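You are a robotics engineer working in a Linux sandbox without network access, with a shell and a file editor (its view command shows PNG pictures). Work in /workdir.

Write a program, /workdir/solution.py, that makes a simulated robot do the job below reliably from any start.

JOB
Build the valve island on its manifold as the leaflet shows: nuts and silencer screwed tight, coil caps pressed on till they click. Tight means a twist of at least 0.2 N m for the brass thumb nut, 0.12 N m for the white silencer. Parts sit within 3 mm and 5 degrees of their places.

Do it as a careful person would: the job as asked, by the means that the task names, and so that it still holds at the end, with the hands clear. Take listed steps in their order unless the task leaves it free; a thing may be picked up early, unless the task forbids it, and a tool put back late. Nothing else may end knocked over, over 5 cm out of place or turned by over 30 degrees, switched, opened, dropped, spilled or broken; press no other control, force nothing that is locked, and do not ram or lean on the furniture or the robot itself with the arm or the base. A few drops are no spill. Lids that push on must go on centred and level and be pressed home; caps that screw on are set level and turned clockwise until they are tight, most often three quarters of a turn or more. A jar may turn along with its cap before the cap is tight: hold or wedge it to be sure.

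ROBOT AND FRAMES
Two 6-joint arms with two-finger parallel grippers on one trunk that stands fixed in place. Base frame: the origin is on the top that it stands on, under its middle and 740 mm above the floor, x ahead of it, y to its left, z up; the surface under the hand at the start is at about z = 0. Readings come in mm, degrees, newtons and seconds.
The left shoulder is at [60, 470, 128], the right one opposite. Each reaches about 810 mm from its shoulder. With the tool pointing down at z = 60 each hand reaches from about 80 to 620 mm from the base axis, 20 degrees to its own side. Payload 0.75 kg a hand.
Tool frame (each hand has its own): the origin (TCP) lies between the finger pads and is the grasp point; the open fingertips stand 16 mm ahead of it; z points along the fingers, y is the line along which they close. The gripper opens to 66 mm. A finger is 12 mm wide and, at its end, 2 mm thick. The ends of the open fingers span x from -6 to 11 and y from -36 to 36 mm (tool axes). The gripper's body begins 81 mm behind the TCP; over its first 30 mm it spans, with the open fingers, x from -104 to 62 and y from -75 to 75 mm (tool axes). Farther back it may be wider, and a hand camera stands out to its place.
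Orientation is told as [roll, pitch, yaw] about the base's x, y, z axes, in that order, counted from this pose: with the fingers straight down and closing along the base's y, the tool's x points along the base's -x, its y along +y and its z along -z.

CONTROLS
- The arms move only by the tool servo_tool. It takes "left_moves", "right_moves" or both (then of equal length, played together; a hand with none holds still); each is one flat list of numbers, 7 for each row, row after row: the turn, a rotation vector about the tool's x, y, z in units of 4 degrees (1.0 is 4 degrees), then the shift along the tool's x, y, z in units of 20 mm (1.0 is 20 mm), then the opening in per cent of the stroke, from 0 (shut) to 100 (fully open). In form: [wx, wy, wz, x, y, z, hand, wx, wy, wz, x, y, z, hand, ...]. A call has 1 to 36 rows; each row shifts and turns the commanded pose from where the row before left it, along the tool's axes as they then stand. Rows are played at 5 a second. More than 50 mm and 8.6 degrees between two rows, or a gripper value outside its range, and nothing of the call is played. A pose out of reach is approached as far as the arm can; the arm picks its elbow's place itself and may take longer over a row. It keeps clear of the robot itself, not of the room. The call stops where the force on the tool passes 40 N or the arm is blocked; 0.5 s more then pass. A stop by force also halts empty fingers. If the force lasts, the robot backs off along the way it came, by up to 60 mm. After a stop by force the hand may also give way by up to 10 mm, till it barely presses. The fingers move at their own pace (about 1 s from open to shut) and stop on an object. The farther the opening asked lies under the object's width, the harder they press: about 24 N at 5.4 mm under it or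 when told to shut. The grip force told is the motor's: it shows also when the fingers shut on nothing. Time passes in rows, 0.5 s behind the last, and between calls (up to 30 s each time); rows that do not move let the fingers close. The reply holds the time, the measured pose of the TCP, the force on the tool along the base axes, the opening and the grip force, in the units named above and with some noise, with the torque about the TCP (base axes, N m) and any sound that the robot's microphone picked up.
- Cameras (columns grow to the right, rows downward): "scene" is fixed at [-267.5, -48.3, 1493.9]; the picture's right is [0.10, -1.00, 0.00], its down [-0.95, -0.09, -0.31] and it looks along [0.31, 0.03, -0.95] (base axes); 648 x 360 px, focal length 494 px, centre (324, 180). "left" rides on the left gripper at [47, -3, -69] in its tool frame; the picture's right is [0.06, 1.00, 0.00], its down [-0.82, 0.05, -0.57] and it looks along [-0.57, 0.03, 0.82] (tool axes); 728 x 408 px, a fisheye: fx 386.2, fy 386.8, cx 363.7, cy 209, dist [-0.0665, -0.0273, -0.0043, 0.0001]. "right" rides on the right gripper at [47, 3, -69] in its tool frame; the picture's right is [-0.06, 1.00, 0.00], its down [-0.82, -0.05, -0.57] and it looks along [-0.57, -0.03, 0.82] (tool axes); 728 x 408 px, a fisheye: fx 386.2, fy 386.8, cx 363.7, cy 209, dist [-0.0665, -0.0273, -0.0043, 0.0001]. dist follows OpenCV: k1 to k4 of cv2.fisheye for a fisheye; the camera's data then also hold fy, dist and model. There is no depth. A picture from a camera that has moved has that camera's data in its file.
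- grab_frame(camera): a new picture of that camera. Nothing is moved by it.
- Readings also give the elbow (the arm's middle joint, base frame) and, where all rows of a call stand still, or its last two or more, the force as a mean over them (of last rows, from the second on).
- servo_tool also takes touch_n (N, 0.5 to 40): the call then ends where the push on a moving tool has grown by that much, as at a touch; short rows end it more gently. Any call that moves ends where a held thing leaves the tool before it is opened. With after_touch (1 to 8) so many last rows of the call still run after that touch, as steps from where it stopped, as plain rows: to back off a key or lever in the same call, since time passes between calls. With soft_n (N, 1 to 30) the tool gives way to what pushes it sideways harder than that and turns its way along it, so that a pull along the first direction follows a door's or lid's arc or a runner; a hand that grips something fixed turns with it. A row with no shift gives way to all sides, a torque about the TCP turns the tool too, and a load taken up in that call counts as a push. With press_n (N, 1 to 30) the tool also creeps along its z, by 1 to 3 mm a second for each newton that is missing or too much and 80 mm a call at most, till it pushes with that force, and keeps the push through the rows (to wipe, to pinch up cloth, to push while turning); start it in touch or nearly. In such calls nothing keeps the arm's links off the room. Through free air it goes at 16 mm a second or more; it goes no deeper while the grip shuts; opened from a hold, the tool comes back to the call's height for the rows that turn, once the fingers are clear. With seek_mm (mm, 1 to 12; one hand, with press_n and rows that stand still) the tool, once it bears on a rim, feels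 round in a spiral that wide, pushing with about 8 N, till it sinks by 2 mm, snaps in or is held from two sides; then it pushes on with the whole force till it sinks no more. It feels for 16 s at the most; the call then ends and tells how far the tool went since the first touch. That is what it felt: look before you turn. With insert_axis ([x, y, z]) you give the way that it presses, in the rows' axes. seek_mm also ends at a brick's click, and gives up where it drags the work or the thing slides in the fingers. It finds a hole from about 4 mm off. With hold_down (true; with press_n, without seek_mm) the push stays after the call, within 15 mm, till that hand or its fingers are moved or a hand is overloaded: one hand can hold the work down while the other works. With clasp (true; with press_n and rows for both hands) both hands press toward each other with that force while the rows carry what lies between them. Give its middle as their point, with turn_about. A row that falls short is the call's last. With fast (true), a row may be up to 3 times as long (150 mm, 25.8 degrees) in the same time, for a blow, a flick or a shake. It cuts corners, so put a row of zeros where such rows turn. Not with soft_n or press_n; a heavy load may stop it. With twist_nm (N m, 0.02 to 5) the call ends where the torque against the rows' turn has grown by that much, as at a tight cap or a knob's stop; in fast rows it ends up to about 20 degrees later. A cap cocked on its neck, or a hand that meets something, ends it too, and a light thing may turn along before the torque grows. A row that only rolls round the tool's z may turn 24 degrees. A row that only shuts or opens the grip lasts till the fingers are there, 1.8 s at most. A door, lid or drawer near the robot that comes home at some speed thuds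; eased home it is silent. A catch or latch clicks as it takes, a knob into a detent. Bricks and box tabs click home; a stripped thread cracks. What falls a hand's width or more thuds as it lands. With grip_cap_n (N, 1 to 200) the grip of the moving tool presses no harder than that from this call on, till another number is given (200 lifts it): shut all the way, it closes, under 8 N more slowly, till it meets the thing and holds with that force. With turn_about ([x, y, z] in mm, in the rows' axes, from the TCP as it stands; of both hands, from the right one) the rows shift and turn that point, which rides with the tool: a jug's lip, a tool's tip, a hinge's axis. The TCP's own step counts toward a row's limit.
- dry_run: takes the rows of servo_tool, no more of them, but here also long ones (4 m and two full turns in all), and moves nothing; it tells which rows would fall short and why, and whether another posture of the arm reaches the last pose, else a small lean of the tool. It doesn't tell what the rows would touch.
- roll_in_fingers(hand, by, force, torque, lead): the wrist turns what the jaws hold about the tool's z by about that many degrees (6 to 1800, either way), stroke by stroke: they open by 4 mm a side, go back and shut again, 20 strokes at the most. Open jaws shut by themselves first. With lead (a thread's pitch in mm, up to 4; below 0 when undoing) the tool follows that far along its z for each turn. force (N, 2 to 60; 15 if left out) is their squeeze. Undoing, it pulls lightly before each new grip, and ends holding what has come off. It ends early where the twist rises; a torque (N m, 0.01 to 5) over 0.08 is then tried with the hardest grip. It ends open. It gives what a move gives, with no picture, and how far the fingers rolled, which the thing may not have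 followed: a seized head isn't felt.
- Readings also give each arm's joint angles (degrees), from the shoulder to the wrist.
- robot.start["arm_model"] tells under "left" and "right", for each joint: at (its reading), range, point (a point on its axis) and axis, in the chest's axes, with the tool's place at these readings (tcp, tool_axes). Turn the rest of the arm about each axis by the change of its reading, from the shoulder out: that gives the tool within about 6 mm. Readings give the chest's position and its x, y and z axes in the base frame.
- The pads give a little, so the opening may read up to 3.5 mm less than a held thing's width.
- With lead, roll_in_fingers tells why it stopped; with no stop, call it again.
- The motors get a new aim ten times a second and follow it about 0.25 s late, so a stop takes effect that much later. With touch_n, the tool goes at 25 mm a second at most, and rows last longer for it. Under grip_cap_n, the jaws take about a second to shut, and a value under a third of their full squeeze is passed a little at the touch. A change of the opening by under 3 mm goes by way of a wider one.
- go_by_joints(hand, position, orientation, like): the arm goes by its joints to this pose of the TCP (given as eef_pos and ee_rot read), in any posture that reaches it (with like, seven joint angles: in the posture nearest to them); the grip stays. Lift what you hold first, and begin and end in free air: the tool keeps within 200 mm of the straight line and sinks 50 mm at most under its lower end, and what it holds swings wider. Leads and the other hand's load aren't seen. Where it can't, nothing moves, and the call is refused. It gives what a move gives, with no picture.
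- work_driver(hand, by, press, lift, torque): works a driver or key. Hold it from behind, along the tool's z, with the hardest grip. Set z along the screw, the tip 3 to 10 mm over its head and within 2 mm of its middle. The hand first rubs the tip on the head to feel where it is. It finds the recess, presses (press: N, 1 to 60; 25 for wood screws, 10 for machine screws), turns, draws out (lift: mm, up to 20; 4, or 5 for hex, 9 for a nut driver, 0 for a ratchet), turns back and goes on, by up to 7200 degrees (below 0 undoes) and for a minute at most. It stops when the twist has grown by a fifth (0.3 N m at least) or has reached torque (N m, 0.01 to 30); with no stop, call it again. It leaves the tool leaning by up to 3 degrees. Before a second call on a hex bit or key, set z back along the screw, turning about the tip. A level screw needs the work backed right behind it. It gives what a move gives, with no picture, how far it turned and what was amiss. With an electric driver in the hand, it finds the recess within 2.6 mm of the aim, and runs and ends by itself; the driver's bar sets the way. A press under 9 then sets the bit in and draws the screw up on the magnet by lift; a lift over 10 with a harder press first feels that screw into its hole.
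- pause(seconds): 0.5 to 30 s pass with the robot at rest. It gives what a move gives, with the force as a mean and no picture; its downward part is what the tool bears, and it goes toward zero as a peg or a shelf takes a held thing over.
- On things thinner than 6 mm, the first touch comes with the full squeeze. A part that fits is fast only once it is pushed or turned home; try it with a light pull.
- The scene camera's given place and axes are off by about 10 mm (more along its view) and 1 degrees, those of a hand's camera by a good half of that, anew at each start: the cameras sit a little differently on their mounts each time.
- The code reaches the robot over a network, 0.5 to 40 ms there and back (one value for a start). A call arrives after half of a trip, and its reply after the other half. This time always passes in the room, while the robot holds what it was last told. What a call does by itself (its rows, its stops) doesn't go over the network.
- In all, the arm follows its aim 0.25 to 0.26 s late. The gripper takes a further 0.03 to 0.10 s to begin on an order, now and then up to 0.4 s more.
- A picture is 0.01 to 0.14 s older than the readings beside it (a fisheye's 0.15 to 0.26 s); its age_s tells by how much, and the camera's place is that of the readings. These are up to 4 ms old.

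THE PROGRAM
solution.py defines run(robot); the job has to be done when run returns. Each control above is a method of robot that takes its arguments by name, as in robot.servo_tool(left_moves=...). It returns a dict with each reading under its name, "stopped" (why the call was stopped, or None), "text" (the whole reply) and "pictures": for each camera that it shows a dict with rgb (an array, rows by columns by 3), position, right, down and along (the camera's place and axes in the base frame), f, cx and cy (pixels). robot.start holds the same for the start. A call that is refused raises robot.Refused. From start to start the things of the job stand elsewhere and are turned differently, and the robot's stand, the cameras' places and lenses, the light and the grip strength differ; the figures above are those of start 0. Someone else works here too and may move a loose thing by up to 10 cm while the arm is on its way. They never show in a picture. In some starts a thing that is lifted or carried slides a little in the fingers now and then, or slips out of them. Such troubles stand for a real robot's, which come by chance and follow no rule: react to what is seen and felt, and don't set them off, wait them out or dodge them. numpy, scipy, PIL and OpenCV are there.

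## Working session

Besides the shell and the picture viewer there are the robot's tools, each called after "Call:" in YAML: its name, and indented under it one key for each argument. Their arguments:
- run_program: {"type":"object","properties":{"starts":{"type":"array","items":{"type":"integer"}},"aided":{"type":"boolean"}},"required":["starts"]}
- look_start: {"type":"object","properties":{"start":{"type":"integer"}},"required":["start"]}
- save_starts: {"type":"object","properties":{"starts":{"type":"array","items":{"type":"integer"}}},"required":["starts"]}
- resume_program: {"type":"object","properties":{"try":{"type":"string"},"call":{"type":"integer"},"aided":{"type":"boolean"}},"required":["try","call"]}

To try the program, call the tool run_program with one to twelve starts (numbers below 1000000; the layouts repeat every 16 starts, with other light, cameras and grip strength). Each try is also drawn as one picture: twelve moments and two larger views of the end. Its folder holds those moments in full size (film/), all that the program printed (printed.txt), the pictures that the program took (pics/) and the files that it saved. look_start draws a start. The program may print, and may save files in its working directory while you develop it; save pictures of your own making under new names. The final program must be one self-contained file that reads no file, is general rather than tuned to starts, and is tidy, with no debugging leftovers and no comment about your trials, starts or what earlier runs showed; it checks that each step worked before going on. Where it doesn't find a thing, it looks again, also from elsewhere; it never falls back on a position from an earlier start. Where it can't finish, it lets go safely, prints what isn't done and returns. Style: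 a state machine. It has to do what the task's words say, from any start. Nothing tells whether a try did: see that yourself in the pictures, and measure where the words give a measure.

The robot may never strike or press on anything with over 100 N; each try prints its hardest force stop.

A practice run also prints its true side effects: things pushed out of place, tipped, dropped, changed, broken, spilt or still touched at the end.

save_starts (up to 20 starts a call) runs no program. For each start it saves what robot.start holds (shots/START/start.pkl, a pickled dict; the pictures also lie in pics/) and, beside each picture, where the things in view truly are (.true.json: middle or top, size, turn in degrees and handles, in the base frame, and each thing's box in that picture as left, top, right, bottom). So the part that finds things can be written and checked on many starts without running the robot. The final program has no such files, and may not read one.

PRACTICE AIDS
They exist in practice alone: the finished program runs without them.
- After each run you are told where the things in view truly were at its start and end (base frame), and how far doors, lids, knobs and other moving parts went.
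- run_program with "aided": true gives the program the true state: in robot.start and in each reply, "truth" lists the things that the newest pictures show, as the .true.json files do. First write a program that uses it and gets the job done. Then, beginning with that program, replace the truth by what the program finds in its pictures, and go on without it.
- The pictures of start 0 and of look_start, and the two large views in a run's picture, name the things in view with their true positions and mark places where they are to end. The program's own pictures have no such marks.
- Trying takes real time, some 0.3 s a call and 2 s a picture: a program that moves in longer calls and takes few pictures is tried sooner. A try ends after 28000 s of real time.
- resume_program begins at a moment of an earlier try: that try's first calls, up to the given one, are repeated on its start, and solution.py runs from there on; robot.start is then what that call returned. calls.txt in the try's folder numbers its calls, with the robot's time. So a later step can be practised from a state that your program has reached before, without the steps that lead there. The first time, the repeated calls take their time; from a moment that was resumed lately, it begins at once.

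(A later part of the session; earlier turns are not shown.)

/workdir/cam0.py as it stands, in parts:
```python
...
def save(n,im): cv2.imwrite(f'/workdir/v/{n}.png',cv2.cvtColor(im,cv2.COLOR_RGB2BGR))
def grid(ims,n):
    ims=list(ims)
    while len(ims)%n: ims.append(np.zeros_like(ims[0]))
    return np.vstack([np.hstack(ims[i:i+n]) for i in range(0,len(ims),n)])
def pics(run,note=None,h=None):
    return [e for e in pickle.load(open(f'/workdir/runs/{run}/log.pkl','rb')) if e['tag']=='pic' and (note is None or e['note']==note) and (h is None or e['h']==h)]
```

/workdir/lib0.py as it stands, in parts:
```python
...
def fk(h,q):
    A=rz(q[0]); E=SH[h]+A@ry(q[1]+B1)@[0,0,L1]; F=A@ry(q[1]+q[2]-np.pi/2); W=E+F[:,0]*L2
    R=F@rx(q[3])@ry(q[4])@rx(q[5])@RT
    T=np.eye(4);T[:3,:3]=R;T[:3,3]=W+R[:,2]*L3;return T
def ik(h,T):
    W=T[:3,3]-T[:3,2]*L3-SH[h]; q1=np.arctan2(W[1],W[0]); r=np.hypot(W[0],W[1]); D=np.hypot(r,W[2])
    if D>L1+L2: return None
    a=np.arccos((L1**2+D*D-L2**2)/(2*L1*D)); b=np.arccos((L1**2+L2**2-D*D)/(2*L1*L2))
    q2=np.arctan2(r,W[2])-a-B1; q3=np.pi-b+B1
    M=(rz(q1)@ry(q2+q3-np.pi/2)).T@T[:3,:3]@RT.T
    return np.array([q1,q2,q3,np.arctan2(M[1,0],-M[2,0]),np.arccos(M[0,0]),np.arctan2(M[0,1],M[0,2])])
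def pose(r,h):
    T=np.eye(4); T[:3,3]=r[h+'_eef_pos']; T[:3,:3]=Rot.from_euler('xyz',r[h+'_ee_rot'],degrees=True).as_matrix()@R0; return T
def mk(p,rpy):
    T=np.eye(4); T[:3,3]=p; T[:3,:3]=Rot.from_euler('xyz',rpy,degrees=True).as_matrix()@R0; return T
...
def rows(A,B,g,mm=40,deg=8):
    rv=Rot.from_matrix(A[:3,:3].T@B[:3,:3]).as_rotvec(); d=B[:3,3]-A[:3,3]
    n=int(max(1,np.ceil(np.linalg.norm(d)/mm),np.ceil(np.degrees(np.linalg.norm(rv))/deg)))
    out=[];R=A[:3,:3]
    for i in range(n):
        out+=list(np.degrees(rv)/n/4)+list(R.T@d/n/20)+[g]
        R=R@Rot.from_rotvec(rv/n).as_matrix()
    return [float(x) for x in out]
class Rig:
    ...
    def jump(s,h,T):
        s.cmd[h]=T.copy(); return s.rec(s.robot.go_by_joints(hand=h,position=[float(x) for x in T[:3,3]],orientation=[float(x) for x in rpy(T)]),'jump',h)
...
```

```bash
cd /workdir; cat an10.py; cat an6.py; ls v; ls runs; ls shots/0 shots/0/pics; cat shots/0/pics/*scene*.true.json | head -80
```

```text
from fit0 import *
import sys
CAL=pickle.load(open('v/cal0.pkl','rb'))
def cam(h,r): x,X0=CAL[h]; return se3(np.r_[0,0,0,x[:3]])@fk(h,ik(h,pose(r,h))+x[3:9]/57.3)@X0@se3(np.r_[x[9:12]/57.3,x[12:15]])
A3=lambda *a:np.array(a,float); Z=(0,0,1)
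def valve(g,pol='blue'): return [('box',(-g['l'],-g['w'],g['z0']),(g['l'],g['w'],g['h']),pol),('box',(g['rx'],-g['w'],g['h']),(g['l'],g['w'],g['rh']),pol),('cyl',g['tx'],0,g['h'],g['th'],g['tr'],'any')]
def plate(g): return [('box',(-g['l'],-g['w'],0),(g['l'],g['w'],3),'green')]+[('ring',A3(x,0,3),Z,r,'any') for x,r in((0,g['r']),(g['px'],g['r']),(-g['px'],g['r']),(g['dx'],g['dr']),(-g['dx'],g['dr']))]
def coil(g): return [('box',(g['x0'],-g['w'],g['z0']),(g['x1'],g['w'],g['h']),'dark'),('ring',A3(0,0,g['h']),Z,g['r'],'dark'),('box',(g['x0']-g['pt'],-g['pw'],g['p0']),(g['x0'],g['pw'],g['p1']),'dark')]+[('box',(g['bx'],s*g['by']-.4,g['b0']),(g['x0']-g['pt'],s*g['by']+.4,g['b1']),'brass') for s in(-1,1)]
def cap(g): return [('cyl',0,0,g['z0'],g['h'],g['r'],'yellow'),('ring',A3(0,0,g['h2']),Z,g['r2'],'any')]
def nut(g): return [('cyl',0,0,g['z0'],g['h'],g['r'],'brass'),('ring',A3(0,0,g['h']),Z,g['r2'],'dark')]
def sil(g): return [('cyl',0,0,g['z0'],g['h'],g['r'],'any'),('ring',A3(0,0,g['h2']),Z,g['r2'],'any')]
def bar(g): return [('box',(-g['w'],-g['l'],0),(g['w'],g['l'],g['h']),'dark')]+[('ring',A3(0,s*g['hy'],g['h']),Z,g['r'],'dark') for s in(-1,1)]
J={'blue':(valve,dict(l=35,w=13,z0=0,h=24,rx=33,rh=27,tx=18,th=62,tr=4),(174,288,0),range(0,360,10)),
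 'silver':(lambda g:valve(g,'any'),dict(l=35,w=13,z0=0,h=24,rx=33,rh=27,tx=18,th=62,tr=4),(227,413,0),range(0,360,10)),
 'plate':(plate,dict(l=35,w=13,r=4,px=14,dx=28,dr=3),(330,227,14),(0,)),
 'coil':(coil,dict(x0=-14,x1=13,w=13,z0=0,h=30,r=4.7,pt=3,pw=10,p0=5,p1=25,bx=-26,by=5,b0=15,b1=21),(291,-349,0),range(0,360,10)),
 'cap':(cap,dict(z0=0,h=13,r=9.5,h2=14,r2=8.3),(204,-302,0),(0,)),'nut':(nut,dict(z0=5,h=14,r=11,r2=3),(42,-95,0),(0,)),
 'silencer':(sil,dict(z0=18,h=52,r=11,h2=54,r2=9),(262,-275,0),(0,)),'bar':(bar,dict(w=8,l=134,h=8,hy=120,r=3.6),(140,-10,6),(-22,))}
ims=[]
for name in sys.argv[1:]:
    build,g,c,yaws=J[name]; E=pics('006_start0',name); free=list(g); m=len(free); n=len(E); MK={h:fmask(pics('005_start0','manifold',h)) for h in SH}
    C=[cam(e['h'],e['r']) for e in E]; masks=[MK[e['h']] for e in E]
    GR=[]
    for e in E:
        im=cv2.GaussianBlur(e['pic']['rgb'].astype(np.float32),(0,0),3); GR.append((cv2.Sobel(im,-1,1,0)/8,cv2.Sobel(im,-1,0,1)/8))
    D=np.mgrid[-16:17:1.5,-16:17:1.5,0:1].reshape(3,-1).T; best=(-9,)
    for y in yaws:
        O=se3([0,0,np.radians(y),*c]); tot=0
        for e,Cc,(gx,gy),mk_ in zip(E,C,GR,masks):
            ed=edges(e['pic'],inv(Cc)@O,build(g),4,mk_); uv=proj(e['pic'],ap(inv(Cc),ap(O,ed['P'])[None]+D[:,None])).astype(np.float32)
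            G=cv2.remap(gx,uv[...,0],uv[...,1],1)*ed['n'][:,:1]+cv2.remap(gy,uv[...,0],uv[...,1],1)*ed['n'][:,1:]
            v=np.where(ed['pol'].any(1),(G*ed['pol']).sum(2),np.linalg.norm(G,axis=2)*.5); tot=tot+(v/(abs(v)+2)).mean(1)
        if tot.max()>best[0]: best=(tot.max(),se3([0,0,np.radians(y),*(c+D[tot.argmax()])]))
    O=best[1]; eps=np.zeros((n,6)); g0=dict(g); rnd=name in('cap','nut','silencer')
    for R in (12,10,8,6,5,4,3,3,2,2,2):
        N=m+6+6*n; A=np.zeros((N,N)); b=np.zeros(N); es=[]
        for i,(e,Cc) in enumerate(zip(E,C)):
            p=e['pic']; T=inv(Cc)@O@se3(eps[i]); ed=edges(p,T,build(g),1,masks[i]); d,wt=match(p,ed,R); Jp=jac(p,T,ed,np.zeros(3)); eye=inv(T)[:3,3]
            K=np.array([((proj(p,ap(T,samples(build({**g,k:g[k]+.01}),eye,1,ed['cn'])[0][0][ed['k']]))-ed['uv'])*ed['n']).sum(1)/.01 for k in free]).T
            Ja=np.c_[K,Jp,Jp]; idx=np.r_[:m+6,m+6+6*i:m+12+6*i]; ww=wt/(1+(d/(R/2))**2)**2; A[np.ix_(idx,idx)]+=Ja.T@(Ja*ww[:,None]); b[idx]+=Ja.T@(ww*d); ed.update(r=d,w=wt); es.append(ed)
            W=np.array([1/np.radians(.2)**2]*3+[1/.6**2]*3); k=idx[-6:]; A[k,k]+=W; b[k]-=W*eps[i]
        A[range(m),range(m)]+=.1; k=np.arange(m,m+6); A[k,k]+=[1e3 if name=='bar' else 1e9,1e3 if name=='bar' else 1e9,1e9 if rnd else 1,.01,.01,.01 if name in('bar','plate') else 1e5]
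        x=np.linalg.solve(A,b)
        for k,d in zip(free,x): g[k]+=d
        O=O@se3(x[m:m+6]); eps+=x[m+6:].reshape(n,6)
    print(name,{k:round(float(v),2) for k,v in g.items()},dvec(O),eps[:,3:].std(0))
    for i in (1,2,3):
        u,v=proj(E[i]['pic'],(inv(C[i])@O@[0,0,15,1])[:3]).astype(int); im=draw(E[i]['pic'],[es[i]],2); ims.append(cv2.getRectSubPix(im,(400,400),(2.*u,2.*v)))
save('a',grid(ims,4))
from fit0 import *
V=pickle.load(open('v/V3.pkl','rb'))
def grav(q):
    a=q[1]+B1; f=q[1]+q[2]-np.pi/2; R=ry(f)@rx(q[3])@ry(q[4]); t=R[0,0]
    return np.array([0,(np.sin(a)*306*1.6+np.cos(f)*300*1.1+t*100*.6)/500,(np.cos(f)*300*1.1+t*100*.6)/400,0,t,0])
for run in ('005_start0','005_start7','005_start13'):
  for h in SH:
    W=[v for v in V if v['run']==run and v['h']==h]
    X0=se3(np.mean([vec(inv(pose(v['r'],h))@camT(v['p'])) for v in W],0))
    Q=[ik(h,pose(v['r'],h)) for v in W]; S=[np.degrees(ik(h,v['cmd'])-q)+[0,.7,.5,0,0,0] for v,q in zip(W,Q)]
    def err(x,mode):
        M=se3([0,0,x[2]/57.3,x[0]+W[0]['M'][0],x[1]+W[0]['M'][1],31]); X=X0@se3(np.r_[x[3:6]/57.3,x[6:9]]); out=[]
        for v,q,s in zip(W,Q,S):
            dq=np.r_[0,x[9:13],0]
            if mode>=1: dq=dq+grav(q)*np.r_[0,x[13],x[14],0,x[15],0]
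            if mode>=2: dq=dq+np.tanh(s/.1)*x[16:22]
            if mode>=3: dq=dq+(q-np.mean(Q,0))*x[22:28]
            T=fk(h,q+dq/57.3); Ts=v['T'].copy(); Ts[:3,3]*=.96+x[28]/100; Tt=M@inv(Ts)@inv(X); out.append(np.r_[np.degrees(Rot.from_matrix(Tt[:3,:3]@T[:3,:3].T).as_rotvec()),Tt[:3,3]-T[:3,3]])
        return np.array(out)
    for mode in (0,3):
        r=least_squares(lambda x:np.r_[(err(x,mode)*[4,4,4,1,1,1]).ravel(),x*np.r_[.01,.01,.01,[.3]*3,[.05]*3,[.1]*20]],np.zeros(29),loss='soft_l1')
        print(run[4:],h,mode,err(r.x,mode).std(0),'s',r.x[28:],'M',r.x[:3],'X',r.x[3:9],'dq',r.x[9:13],(r.x[13:16] if mode==1 else r.x[16:22] if mode==2 else r.x[22:28] if mode==3 else ''))
V.pkl
V2.pkl
V3.pkl
a.png
b.png
c.png
cal0.pkl
fing.pkl
g.pkl
m0.png
m1.png
002_start6
003_start0
004_start0
004_start1
004_start2
005_start0
005_start13
005_start7
006_start0
006_start1
006_start10
006_start11
006_start2
006_start3
006_start4
006_start5
006_start6
006_start7
006_start8
006_start9
shots/0:
pics
start.pkl

shots/0/pics:
000_left.json
000_left.png
000_left.true.json
000_right.json
000_right.png
000_right.true.json
000_scene.json
000_scene.png
000_scene.true.json
{"time_s": 0.0, "things": [{"name": "green seal plate", "centre": [330.0, 339.0, 16.0], "size": [26.0, 70.0, 3.0], "yaw": -90.0, "tilt": 0, "foot_top_z": [14.0, 17.0], "box": [220, 132, 231, 153]}, {"name": "blue valve", "centre": [70.0, 313.0, 32.0], "size": [26.0, 70.0, 63.0], "yaw": 109.0, "tilt": 0, "foot_top_z": [0.0, 63.0], "box": [214, 209, 227, 234]}, {"name": "black coil", "centre": [291.0, -343.0, 15.0], "size": [26.0, 39.0, 30.0], "yaw": 10.0, "tilt": 0, "foot_top_z": [0.0, 30.0], "box": [429, 166, 444, 178]}, {"name": "green seal plate", "centre": [330.0, 283.0, 16.0], "size": [26.0, 70.0, 3.0], "yaw": -90.0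, "tilt": 0, "foot_top_z": [14.0, 17.0], "box": [237, 134, 248, 154]}, {"name": "silver valve", "centre": [227.0, 413.0, 32.0], "size": [26.0, 70.0, 63.0], "yaw": 80.0, "tilt": 0, "foot_top_z": [0.0, 63.0], "box": [189, 159, 206, 183]}, {"name": "black coil", "centre": [493.0, -496.0, 15.0], "size": [26.0, 39.0, 30.0], "yaw": -58.0, "tilt": 0, "foot_top_z": [0.0, 30.0], "box": [478, 110, 491, 124]}, {"name": "green seal plate", "centre": [330.0, 227.0, 16.0], "size": [26.0, 70.0, 3.0], "yaw": -90.0, "tilt": 0, "foot_top_z": [14.0, 17.0], "box": [254, 135, 265, 156]}, {"name": "silver valve", "centre": [442.0, 239.0, 32.0], "size": [26.0, 70.0, 63.0], "yaw": -48.0, "tilt": 0, "foot_top_z": [0.0, 63.0], "box": [254, 103, 270, 125]}, {"name": "black coil", "centre": [389.0, -185.0, 15.0], "size": [26.0, 39.0, 30.0], "yaw": -174.0, "tilt": 0, "foot_top_z": [0.0, 30.0], "box": [382, 135, 391, 145]}, {"name": "green seal plate", "centre": [330.0, 171.0, 16.0], "size": [26.0, 70.0, 3.0], "yaw": -90.0, "tilt": 0, "foot_top_z": [14.0, 17.0], "box": [271, 136, 282, 157]}, {"name": "blue valve", "centre": [174.0, 288.0, 32.0], "size": [26.0, 70.0, 63.0], "yaw": -130.0, "tilt": 0, "foot_top_z": [0.0, 63.0], "box": [222, 178, 245, 201]}, {"name": "black coil", "centre": [339.0, -256.0, 15.0], "size": [26.0, 39.0, 30.0], "yaw": 134.0, "tilt": 0, "foot_top_z": [0.0, 30.0], "box": [405, 149, 418, 164]}, {"name": "clamp bar", "centre": [140.0, -10.0, 10.0], "size": [268.0, 16.0, 8.0], "yaw": -112.0, "tilt": 3, "foot_top_z": [0.0, 21.0], "box": [288, 188, 367, 231]}, {"name": "yellow coil cap", "centre": [44.0, -281.0, 7.0], "size": [19.0, 19.0, 14.0], "yaw": -60.0, "tilt": 0, "foot_top_z": [0.0, 14.0], "box": [410, 245, 417, 252]}, {"name": "yellow coil cap", "centre": [479.0, -297.0, 7.0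], "size": [19.0, 19.0, 14.0], "yaw": -78.0, "tilt": 0, "foot_top_z": [0.0, 14.0]}, {"name": "yellow coil cap", "centre": [204.0, -302.0, 7.0], "size": [19.0, 19.0, 14.0], "yaw": 70.0, "tilt": 0, "foot_top_z": [0.0, 14.0], "box": [419, 194, 426, 201]}]}
```

View /workdir/start0/pics/000_scene.png

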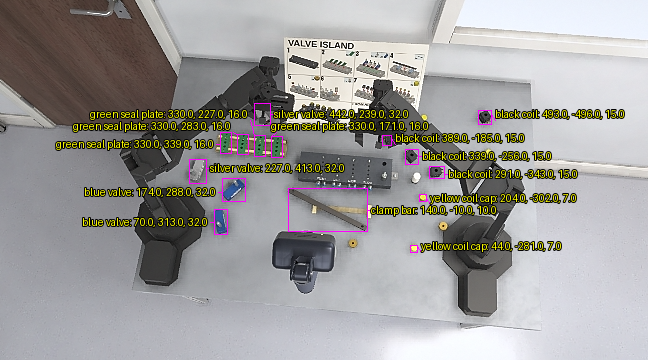

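```bash
cd /workdir; cat > t1.py <<'E'
from cam0 import *
import sys
run=sys.argv[1]
E=pics(run,'survey')
save('a',grid([e['pic']['rgb'] for e in E if e['h']=='left'],2))
save('b',grid([e['pic']['rgb'] for e in E if e['h']=='right'],2))
E
python3 t1.py 006_start3
```

```text
(no output)
```

View /workdir/v/a.png

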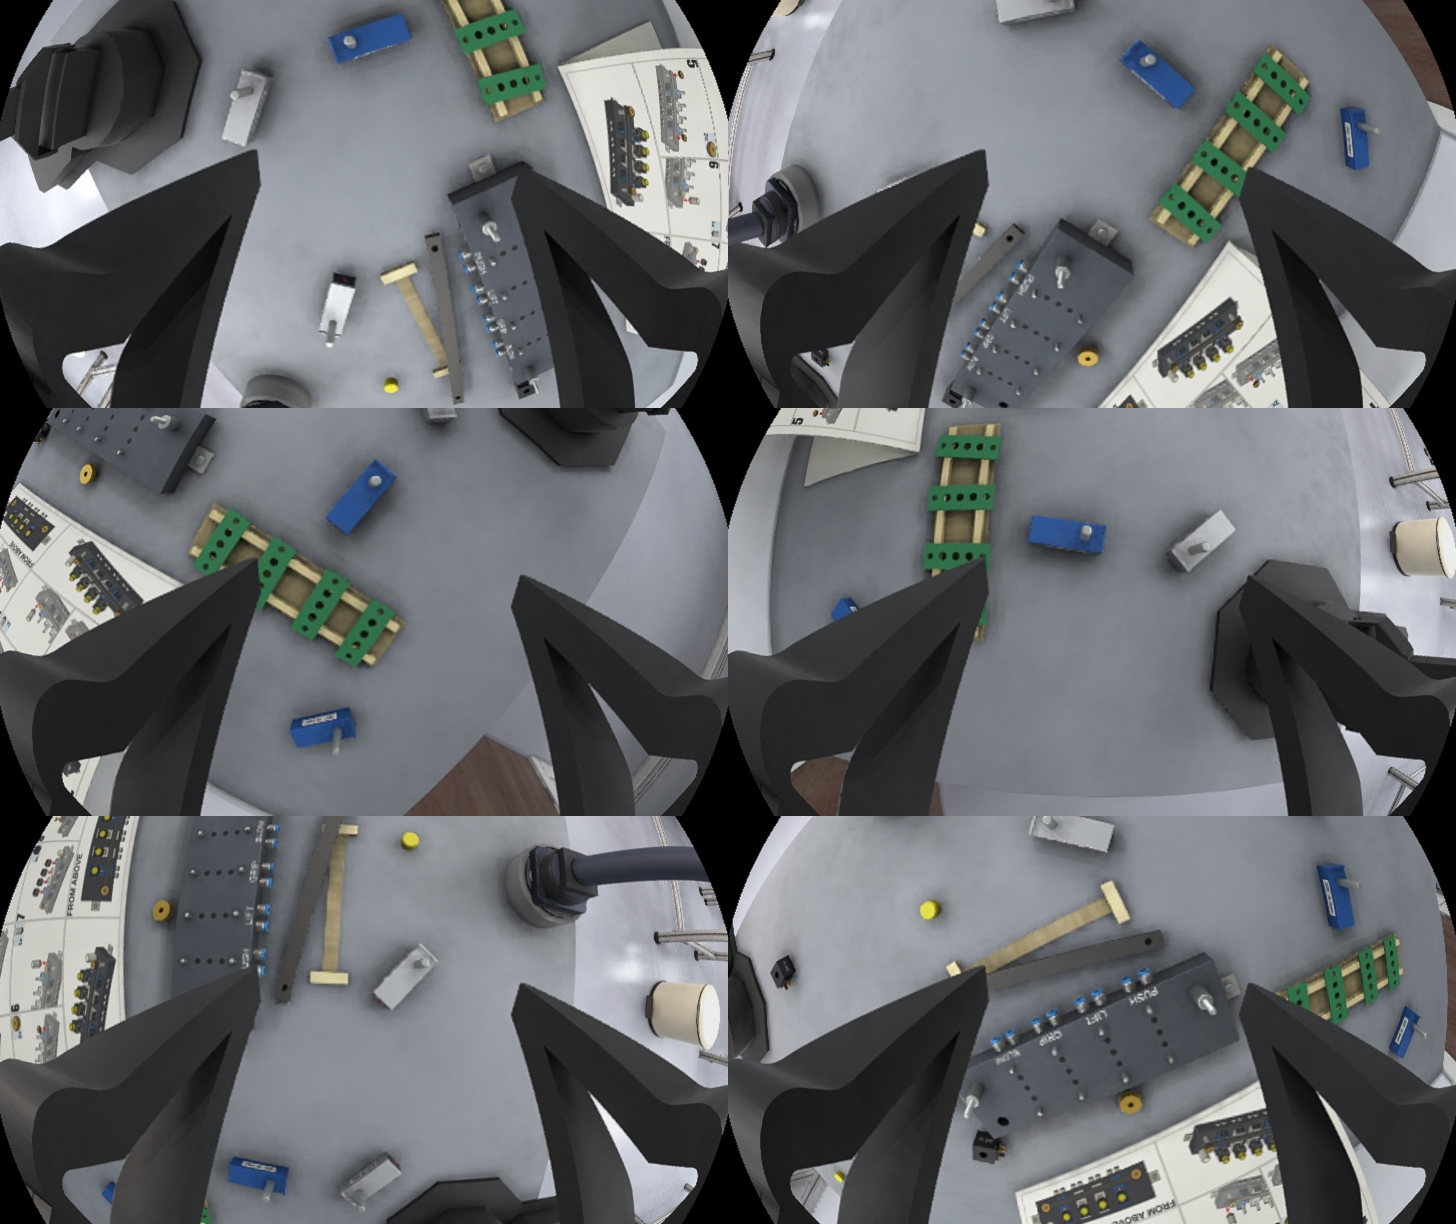

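View /workdir/v/b.png

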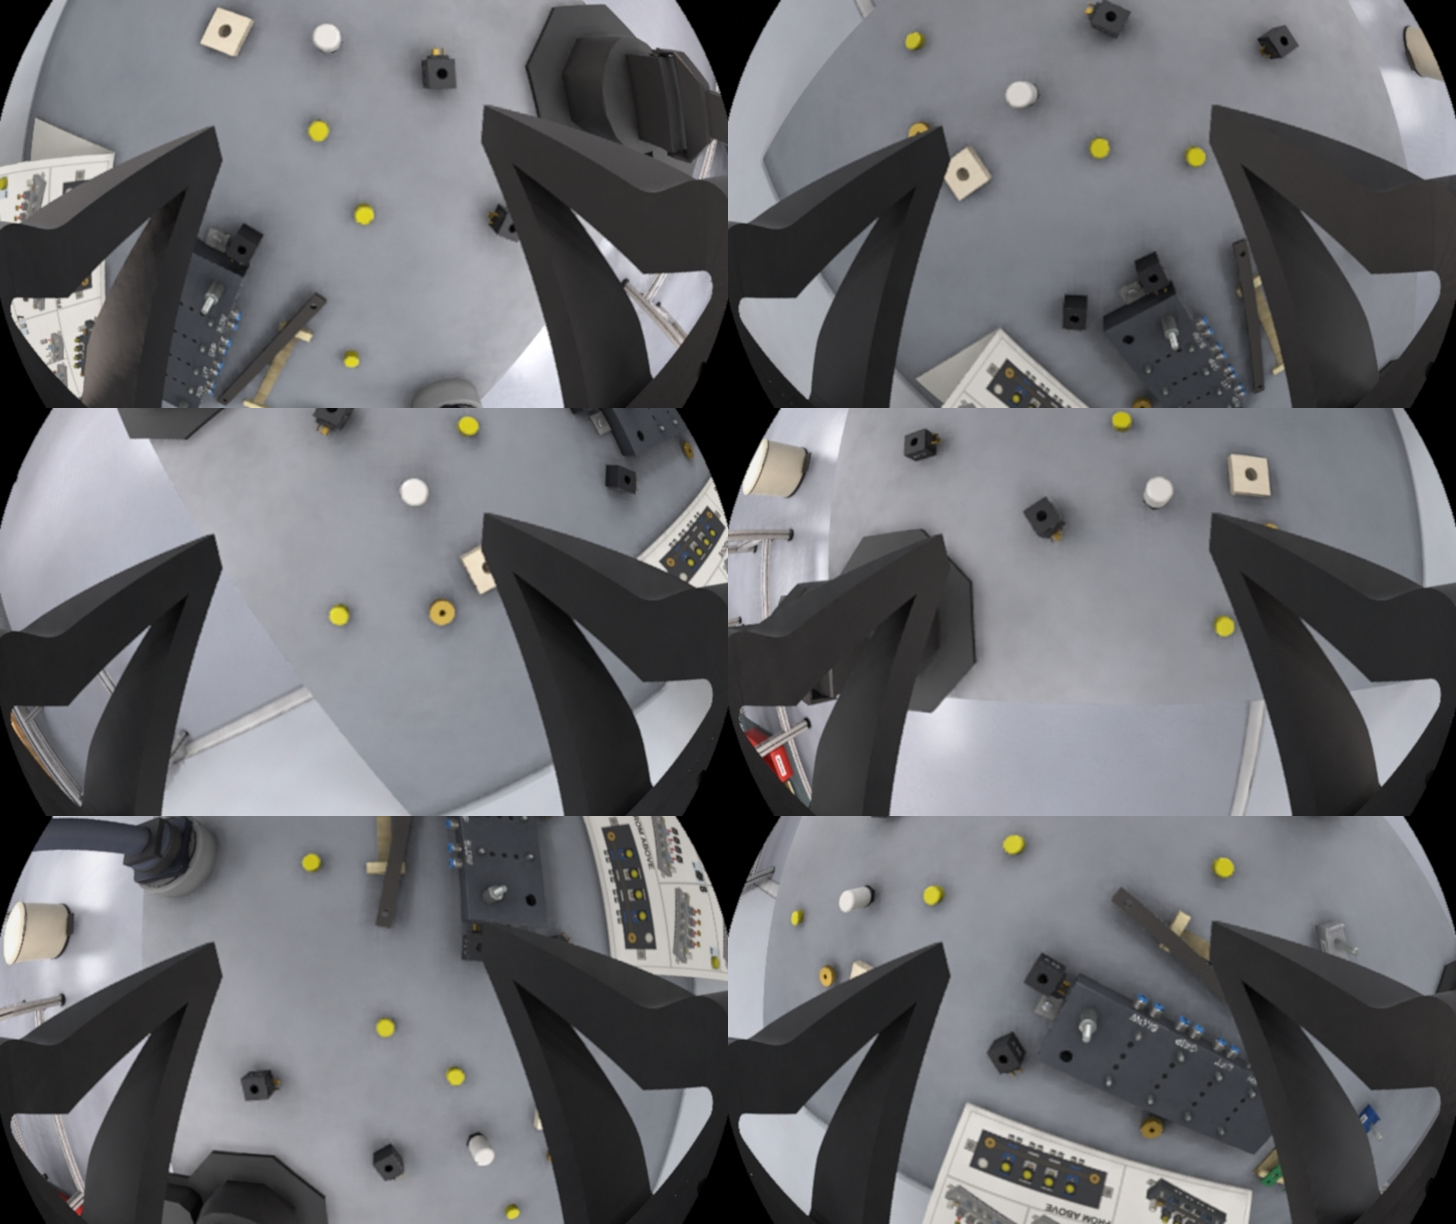

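```bash
cd /workdir; cp solution.py collect6.py; cat > solution.py <<'E'
import sys; sys.path.insert(0,'/workdir')
from lib0 import *
def run(robot):
    g=Rig(robot); rng=np.random.default_rng(1); h='right'; out=[]
    g.jump('left',mk([300,400,300],[0,0,0]))
    T=mk([280,-60,150],[0,0,0]); g.jump(h,T); q0=ik(h,T); D=np.radians
    def path(qs,tag):
        R=[]
        for q in qs:
            U=fk(h,q); R+=rows(g.cmd[h],U,100); g.cmd[h]=U
        r=robot.servo_tool(right_moves=R); q=ik(h,pose(r,h)); out.append((tag,np.degrees(qs[-1]-q0),np.degrees(q-q0),r['t'])); return q
    sg=np.array([1,1,1,1,-1,1.]); db=np.array([.25,.7,.55,.25,.25,.25])
    for back,n in ((1.,1),(1.,4),(.5,1),(.5,3)):
        for i in range(9):
            d=D(rng.uniform(-.2,.2,6))*(i>2); a=q0+d-sg*D(db+back); b=q0+d+sg*D(db)
            path([a,a,a+sg*D(2*db)]+[a+sg*D(2*db)+sg*D(back)*(k+1)/n for k in range(n)],f'A{back}_{n}')
    for n in (6,12):
        for i in range(9):
            d=D(rng.uniform(-.2,.2,6))*(i>2)
            path([q0+d+(-1)**k*D(db)*(3.5-3*k/n) for k in range(n)]+[q0+d],f'B{n}')
    for hold in (2,):
        for i in range(9):
            d=D(rng.uniform(-.2,.2,6))*(i>2)
            path([q0+d+(-1)**k*D(db)*(2.5-1.8*k/6) for k in range(6) for _ in range(hold)]+[q0+d],f'B2')
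    a=q0-sg*D(2); path([a,a],'C0')
    for i in range(1,45): path([a+sg*D(.08*i)],'C')
    b=a+sg*D(.08*44)
    for i in range(1,25): path([b-sg*D(.12*i)],'Cb')
    # pulses
    path([q0+sg*D(2)]*2,'P0'); path([q0-sg*D(1.5)]*2,'P0'); q=path([q0],'P0'); off=D([0,.7,.5,0,0,0])
    for amp in (1,1.2,1.4,1.6,1.8,2,2.3,2.6,3):
        for s in (1,1,-1,-1):
            c=q-off; path([c],'Pc'); q=path([c+s*sg*D(db)*amp,c],f'P{amp*s}')
    pickle.dump(out,open('out.pkl','wb'))
E
```

```text
(no output)
```

Call:
run_program:
  starts: [0,1]

```text
start 0: the program ran to its end; ended at 266 s after 209 calls; force stops 0; side effects: none; picture: runs/007_start0/film.png
truly, at the start (base frame, mm): green seal plate middle [330.0, 339.0, 16.0], turned -90.0 degrees; blue valve middle [70.0, 313.0, 32.0], turned 109.0 degrees; black coil middle [291.0, -343.0, 15.0], turned 10.0 degrees; green seal plate middle [330.0, 283.0, 16.0], turned -90.0 degrees; silver valve middle [227.0, 413.0, 32.0], turned 80.0 degrees; black coil middle [493.0, -496.0, 15.0], turned -58.0 degrees; green seal plate middle [330.0, 227.0, 16.0], turned -90.0 degrees; silver valve middle [442.0, 239.0, 32.0], turned -48.0 degrees; black coil middle [389.0, -185.0, 15.0], turned -174.0 degrees; green seal plate middle [330.0, 171.0, 16.0], turned -90.0 degrees; blue valve middle [174.0, 288.0, 32.0], turned -130.0 degrees; black coil middle [339.0, -256.0, 15.0], turned 134.0 degrees; clamp bar middle [140.0, -10.0, 10.0], turned -112.0 degrees; yellow coil cap middle [44.0, -281.0, 7.0], turned -60.0 degrees; yellow coil cap middle [479.0, -297.0, 7.0], turned -78.0 degrees; yellow coil cap middle [204.0, -302.0, 7.0], turned 70.0 degrees
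truly, at the end (base frame, mm): green seal plate middle [330.0, 339.0, 16.0], turned -90.0 degrees; blue valve middle [70.0, 313.0, 32.0], turned 109.0 degrees; black coil middle [291.0, -343.0, 15.0], turned 10.0 degrees; green seal plate middle [330.0, 283.0, 16.0], turned -90.0 degrees; silver valve middle [227.0, 413.0, 32.0], turned 80.0 degrees; black coil middle [493.0, -496.0, 15.0], turned -58.0 degrees; green seal plate middle [330.0, 227.0, 16.0], turned -90.0 degrees; silver valve middle [442.0, 239.0, 32.0], turned -48.0 degrees; black coil middle [389.0, -185.0, 15.0], turned -174.0 degrees; green seal plate middle [330.0, 171.0, 16.0], turned -90.0 degrees; blue valve middle [174.0, 288.0, 32.0], turned -130.0 degrees; black coil middle [339.0, -256.0, 15.0], turned 134.0 degrees; clamp bar middle [140.0, -10.0, 10.0], turned -112.0 degrees; yellow coil cap middle [44.0, -281.0, 7.0], turned -60.0 degrees; yellow coil cap middle [479.0, -297.0, 7.0], turned -78.0 degrees; yellow coil cap middle [204.0, -302.0, 7.0], turned 70.0 degrees

start 1: the program ran to its end; ended at 266 s after 209 calls; force stops 0; side effects: none; picture: runs/007_start1/film.png
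truly, at the start (base frame, mm): green seal plate middle [430.0, 339.0, 16.0], turned -90.0 degrees; blue valve middle [264.0, 356.0, 32.0], turned 154.0 degrees; black coil middle [277.0, -204.0, 15.0], turned 93.0 degrees; green seal plate middle [430.0, 283.0, 16.0], turned -90.0 degrees; silver valve middle [266.0, 248.0, 32.0], turned -13.0 degrees; black coil middle [302.0, -155.0, 15.0], turned 81.0 degrees; green seal plate middle [430.0, 227.0, 16.0], turned -90.0 degrees; silver valve middle [451.0, -25.0, 32.0], turned -92.0 degrees; black coil middle [204.0, -296.0, 15.0], turned 175.0 degrees; green seal plate middle [429.0, 169.0, 16.0], turned -96.0 degrees; blue valve middle [551.0, 291.0, 32.0], turned 122.0 degrees; black coil middle [260.0, -390.0, 15.0], turned -68.0 degrees; clamp bar middle [213.0, -17.0, 4.0], turned -91.0 degrees; yellow coil cap middle [121.0, 7.0, 7.0], turned 137.0 degrees; yellow coil cap middle [164.0, -101.0, 7.0], turned -174.0 degrees; yellow coil cap middle [387.0, -354.0, 7.0], turned 4.0 degrees
truly, at the end (base frame, mm): green seal plate middle [430.0, 339.0, 16.0], turned -90.0 degrees; blue valve middle [264.0, 356.0, 32.0], turned 154.0 degrees; black coil middle [277.0, -204.0, 15.0], turned 93.0 degrees; green seal plate middle [430.0, 283.0, 16.0], turned -90.0 degrees; silver valve middle [266.0, 248.0, 32.0], turned -13.0 degrees; black coil middle [302.0, -155.0, 15.0], turned 81.0 degrees; green seal plate middle [430.0, 227.0, 16.0], turned -90.0 degrees; silver valve middle [451.0, -25.0, 32.0], turned -92.0 degrees; black coil middle [204.0, -296.0, 15.0], turned 175.0 degrees; green seal plate middle [429.0, 169.0, 16.0], turned -96.0 degrees; blue valve middle [551.0, 291.0, 32.0], turned 122.0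 degrees; black coil middle [260.0, -390.0, 15.0], turned -68.0 degrees; clamp bar middle [213.0, -17.0, 4.0], turned -91.0 degrees; yellow coil cap middle [121.0, 7.0, 7.0], turned 137.0 degrees; yellow coil cap middle [164.0, -101.0, 7.0], turned -174.0 degrees; yellow coil cap middle [387.0, -354.0, 7.0], turned 4.0 degrees
```

```bash
cd /workdir; cat > t1.py <<'E'
from cam0 import *
import itertools
for s in (0,1):
    o=pickle.load(open(f'runs/007_start{s}/out.pkl','rb'))
    for tag,G in itertools.groupby(o,lambda e:e[0]):
        G=list(G); c=np.array([e[1] for e in G]); q=np.array([e[2] for e in G])
        if tag[0] in 'AB': print(s,tag,'mean',(q-c).mean(0),'rep',(q-c)[:3].std(0),'sd',(q-c).std(0))
    if s==0:
        for e in o:
            if e[0] in('C','Cb'): print(e[0],e[1][0].round(2),e[2]-e[1])
        for a,b in zip(o,o[1:]):
            if b[0][0]=='P' and b[0] not in('Pc','P0'): print(b[0],b[2]-a[2])
E
python3 t1.py
```

```text
0 A1.0_1 mean [-0.02  0.34 -0.12 -0.28  0.09 -0.09] rep [0.06 0.12 0.25 0.07 0.23 0.11] sd [0.08 0.13 0.29 0.09 0.21 0.14]
0 A1.0_4 mean [-0.06  0.33  0.04 -0.19  0.02 -0.16] rep [0.08 0.06 0.06 0.11 0.04 0.08] sd [0.08 0.12 0.12 0.1  0.13 0.14]
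0 A0.5_1 mean [-0.04  0.24  0.01 -0.19  0.2  -0.08] rep [0.05 0.14 0.14 0.12 0.1  0.06] sd [0.07 0.16 0.29 0.11 0.26 0.09]
0 A0.5_3 mean [-0.07  0.32 -0.08 -0.19  0.28 -0.  ] rep [0.07 0.07 0.08 0.1  0.09 0.06] sd [0.06 0.11 0.2  0.11 0.19 0.1 ]
0 B6 mean [ 0.15  1.08  0.23 -0.22  0.19  0.27] rep [0.02 0.08 0.25 0.05 0.09 0.03] sd [0.06 0.16 0.24 0.05 0.16 0.11]
0 B12 mean [ 0.2   1.23  0.05 -0.19  0.23  0.4 ] rep [0.05 0.04 0.08 0.08 0.07 0.02] sd [0.05 0.11 0.2  0.09 0.22 0.1 ]
0 B2 mean [ 0.09  1.52 -0.44 -0.26  0.49  0.19] rep [0.08 0.15 0.06 0.02 0.11 0.08] sd [0.12 0.2  0.18 0.07 0.13 0.11]
C -1.92 [0.13 1.86 0.4  0.04 0.31 0.4 ]
C -1.84 [ 0.05  1.78  0.32 -0.04  0.39  0.32]
C -1.76 [ 0.11  1.66  0.21 -0.16  0.41  0.28]
C -1.68 [ 0.07  1.52  0.19 -0.24  0.49  0.24]
C -1.6 [ 0.1   1.47  0.02 -0.32  0.63  0.17]
C -1.52 [ 0.11  1.4  -0.06 -0.4   0.7   0.18]
C -1.44 [ 0.17  1.35 -0.28 -0.47  0.9   0.23]
C -1.36 [ 0.1   1.19 -0.25 -0.23  0.78  0.24]
C -1.28 [ 0.02  1.13 -0.36 -0.26  0.79  0.15]
C -1.2 [ 0.17  1.05 -0.45 -0.38  0.75  0.11]
C -1.12 [ 0.22  0.99 -0.54 -0.49  0.46  0.27]
C -1.04 [ 0.31  0.92 -0.6  -0.48  0.57  0.34]
C -0.96 [ 0.21  0.89 -0.73 -0.43  0.83  0.24]
C -0.88 [ 0.22  0.76 -0.71 -0.55  0.72  0.15]
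C -0.8 [ 0.22  0.75 -0.82 -0.59  0.68  0.25]
C -0.72 [ 0.12  0.77 -0.8  -0.54  0.73  0.04]
C -0.64 [ 0.19  0.82 -0.84 -0.53  0.7   0.11]
C -0.56 [ 0.15  0.72 -0.62 -0.57  0.64  0.06]
C -0.48 [ 0.22  0.65 -0.61 -0.65  0.62  0.14]
C -0.4 [ 0.14  0.72 -0.63 -0.6   0.68  0.04]
C -0.32 [ 0.18  0.83 -0.71 -0.73  0.65 -0.01]
C -0.24 [ 0.11  0.85 -0.57 -0.41  0.53  0.28]
C -0.16 [ 0.09  0.89 -0.55 -0.49  0.61  0.27]
C -0.08 [ 0.12  0.8  -0.61 -0.57  0.67  0.2 ]
C 0.0 [ 0.13  0.76 -0.68 -0.6   0.62  0.2 ]
C 0.08 [ 0.16  0.8  -0.78 -0.64  0.74  0.22]
C 0.16 [ 0.2   0.71 -0.66 -0.72  0.62  0.26]
C 0.24 [ 0.15  0.9  -0.68 -0.26  0.65  0.25]
C 0.32 [ 0.04  0.85 -0.77 -0.25  0.76  0.13]
C 0.4 [ 0.05  0.82 -0.55 -0.43  0.68  0.04]
C 0.48 [ 0.16  0.71 -0.55 -0.51  0.7   0.06]
C 0.56 [ 0.11  0.63 -0.62 -0.49  0.59 -0.  ]
C 0.64 [ 0.14  0.67 -0.56 -0.57  0.41 -0.08]
C 0.72 [ 0.11  0.56 -0.18 -0.46  0.15  0.36]
C 0.8 [ 0.04  0.64 -0.26 -0.41  0.25  0.27]
C 0.88 [-0.01  0.95 -0.48 -0.31  0.39  0.2 ]
C 0.96 [-0.06  0.9  -0.56 -0.39  0.45  0.15]
C 1.04 [ 0.05  0.85 -0.64 -0.38  0.55  0.15]
C 1.12 [ 0.02  0.73 -0.47 -0.45  0.41  0.11]
C 1.2 [ 0.05  0.75 -0.63 -0.49  0.61  0.03]
C 1.28 [ 0.16  0.81 -0.59 -0.52  0.56  0.13]
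C 1.36 [ 0.06  0.73 -0.65 -0.55  0.52  0.03]
C 1.44 [ 0.04  1.01 -0.9  -0.22  0.73  0.03]
C 1.52 [-0.05  0.98 -0.87 -0.26  0.79 -0.06]
Cb 1.4 [ 0.08  1.09 -0.72 -0.14  0.65  0.07]
Cb 1.28 [ 0.18  1.27 -0.63 -0.11  0.68  0.17]
Cb 1.16 [ 0.29  1.38 -0.54 -0.17  0.73  0.31]
Cb 1.04 [ 0.38  1.47 -0.38 -0.1   0.46  0.41]
Cb 0.92 [ 0.26  1.64 -0.32  0.02  0.59  0.39]
Cb 0.8 [ 0.32  1.72 -0.16  0.13  0.46  0.44]
Cb 0.68 [ 0.1   1.84 -0.1   0.24  0.41  0.33]
Cb 0.56 [ 0.24  1.96 -0.01 -0.    0.35  0.43]
Cb 0.44 [ 0.28  2.09 -0.14  0.12  0.48  0.57]
Cb 0.32 [ 0.3   2.17 -0.28  0.23  0.66  0.59]
Cb 0.2 [ 0.16  2.32 -0.25  0.23  0.55  0.06]
Cb 0.08 [ 0.13  2.39 -0.26  0.34  0.62  0.05]
Cb -0.04 [ 0.27  2.28 -0.04  0.07  0.31  0.24]
Cb -0.16 [ 0.19  2.45 -0.08  0.18  0.3   0.26]
Cb -0.28 [0.22 2.47 0.01 0.25 0.4  0.3 ]
Cb -0.4 [ 0.31  2.33  0.12 -0.08  0.3   0.36]
Cb -0.52 [ 0.26  2.45  0.01 -0.    0.51  0.51]
Cb -0.64 [ 0.24  2.49 -0.13  0.16  0.63  0.48]
Cb -0.76 [ 0.32  2.43 -0.05 -0.17  0.5   0.52]
Cb -0.88 [ 0.33  2.57 -0.09 -0.05  0.52  0.62]
Cb -1.0 [ 0.28  2.63 -0.26  0.07  0.75  0.57]
Cb -1.12 [ 0.38  2.46 -0.24 -0.26  0.77  0.52]
Cb -1.24 [ 0.48  2.45 -0.01 -0.1   0.58  0.42]
Cb -1.36 [ 0.44  2.58 -0.33  0.02  0.88  0.37]
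P1 [ 0.13  0.13  0.04 -0.04 -0.3   0.24]
P1 [ 0.16  0.57 -0.07  0.12  0.13  0.04]
P-1 [ 0.05  0.05 -0.68 -0.26  0.27  0.07]
P-1 [ 0.05  0.02 -0.17 -0.4   0.05  0.09]
P1.2 [ 0.29  0.45 -0.04  0.05 -0.05  0.18]
P1.2 [ 0.48  0.58 -0.23 -0.08  0.51  0.38]
P-1.2 [ 0.02  0.1  -0.51 -0.13  0.23  0.03]
P-1.2 [-0.02  0.08 -0.84 -0.04  0.63 -0.03]
P1.4 [ 0.24  0.15  0.36  0.15 -0.32  0.23]
P1.4 [ 0.12  0.9  -0.13 -0.08  0.08  0.11]
P-1.4 [ 0.09  0.08 -0.86 -0.31  0.29  0.01]
P-1.4 [-0.05  0.14 -0.66 -0.09  0.25 -0.05]
P1.6 [ 0.24  0.75  0.   -0.2  -0.07  0.26]
P1.6 [ 0.3   0.81 -0.18 -0.01  0.15  0.29]
P-1.6 [ 0.18  0.18 -0.97 -0.35  0.39  0.09]
P-1.6 [-0.02  0.02 -0.53 -0.14 -0.11  0.  ]
P1.8 [ 0.32  0.92 -0.29 -0.07  0.    0.12]
P1.8 [ 0.17  1.13 -0.45  0.06  0.36  0.04]
P-1.8 [ 0.04  0.23 -0.83 -0.18  0.52  0.03]
P-1.8 [-0.06  0.04 -0.33 -0.14  0.11 -0.06]
P2 [ 0.4   0.65  0.16  0.13 -0.08  0.19]
P2 [ 0.29  0.97 -0.21 -0.09  0.19  0.17]
P-2 [ 0.15  0.29 -0.84 -0.26  0.43  0.05]
P-2 [-0.08 -0.03 -0.57 -0.26  0.14 -0.17]
P2.3 [ 0.25  0.88  0.28  0.15 -0.21  0.24]
P2.3 [ 0.26  1.38 -0.19  0.17  0.21  0.21]
P-2.3 [-0.15  0.43 -1.39 -0.15  0.67 -0.28]
P-2.3 [ 0.03  0.02 -0.58 -0.34 -0.15 -0.04]
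P2.6 [ 0.27  1.08 -0.14 -0.12  0.21  0.33]
P2.6 [ 0.34  1.16 -0.51  0.17  0.41  0.39]
P-2.6 [ 0.01  0.39 -1.12 -0.26  0.51 -0.11]
P-2.6 [ 0.05  0.19 -1.   -0.26  0.15 -0.04]
P3 [ 0.22  1.24  0.39 -0.07 -0.25  0.4 ]
P3 [ 0.36  1.56 -0.3   0.04  0.15  0.4 ]
P-3 [ 0.06  0.04 -0.99 -0.33  0.6  -0.18]
P-3 [ 0.12 -0.01 -1.38 -0.19  0.44 -0.19]
1 A1.0_1 mean [-0.1   0.15  0.25 -0.21  0.05 -0.19] rep [0.04 0.1  0.17 0.1  0.18 0.05] sd [0.1  0.1  0.2  0.08 0.19 0.13]
1 A1.0_4 mean [-0.08  0.32  0.15 -0.23  0.02 -0.01] rep [0.05 0.12 0.14 0.09 0.05 0.06] sd [0.06 0.15 0.2  0.1  0.14 0.08]
1 A0.5_1 mean [ 0.03  0.26  0.18 -0.2   0.19  0.01] rep [0.01 0.07 0.17 0.04 0.15 0.01] sd [0.07 0.12 0.25 0.12 0.14 0.16]
1 A0.5_3 mean [-0.03  0.31  0.04 -0.28  0.24 -0.02] rep [0.07 0.07 0.22 0.07 0.22 0.06] sd [0.08 0.14 0.26 0.12 0.24 0.11]
1 B6 mean [ 0.09  1.19  0.1  -0.18  0.25  0.1 ] rep [0.1  0.14 0.25 0.04 0.15 0.14] sd [0.07 0.19 0.21 0.07 0.14 0.09]
1 B12 mean [ 0.26  1.24  0.01 -0.17  0.32  0.26] rep [0.1  0.24 0.31 0.08 0.12 0.08] sd [0.08 0.19 0.29 0.06 0.19 0.13]
1 B2 mean [ 0.16  1.42 -0.44 -0.26  0.57  0.15] rep [0.04 0.11 0.08 0.02 0.01 0.16] sd [0.1  0.2  0.37 0.1  0.19 0.14]
```

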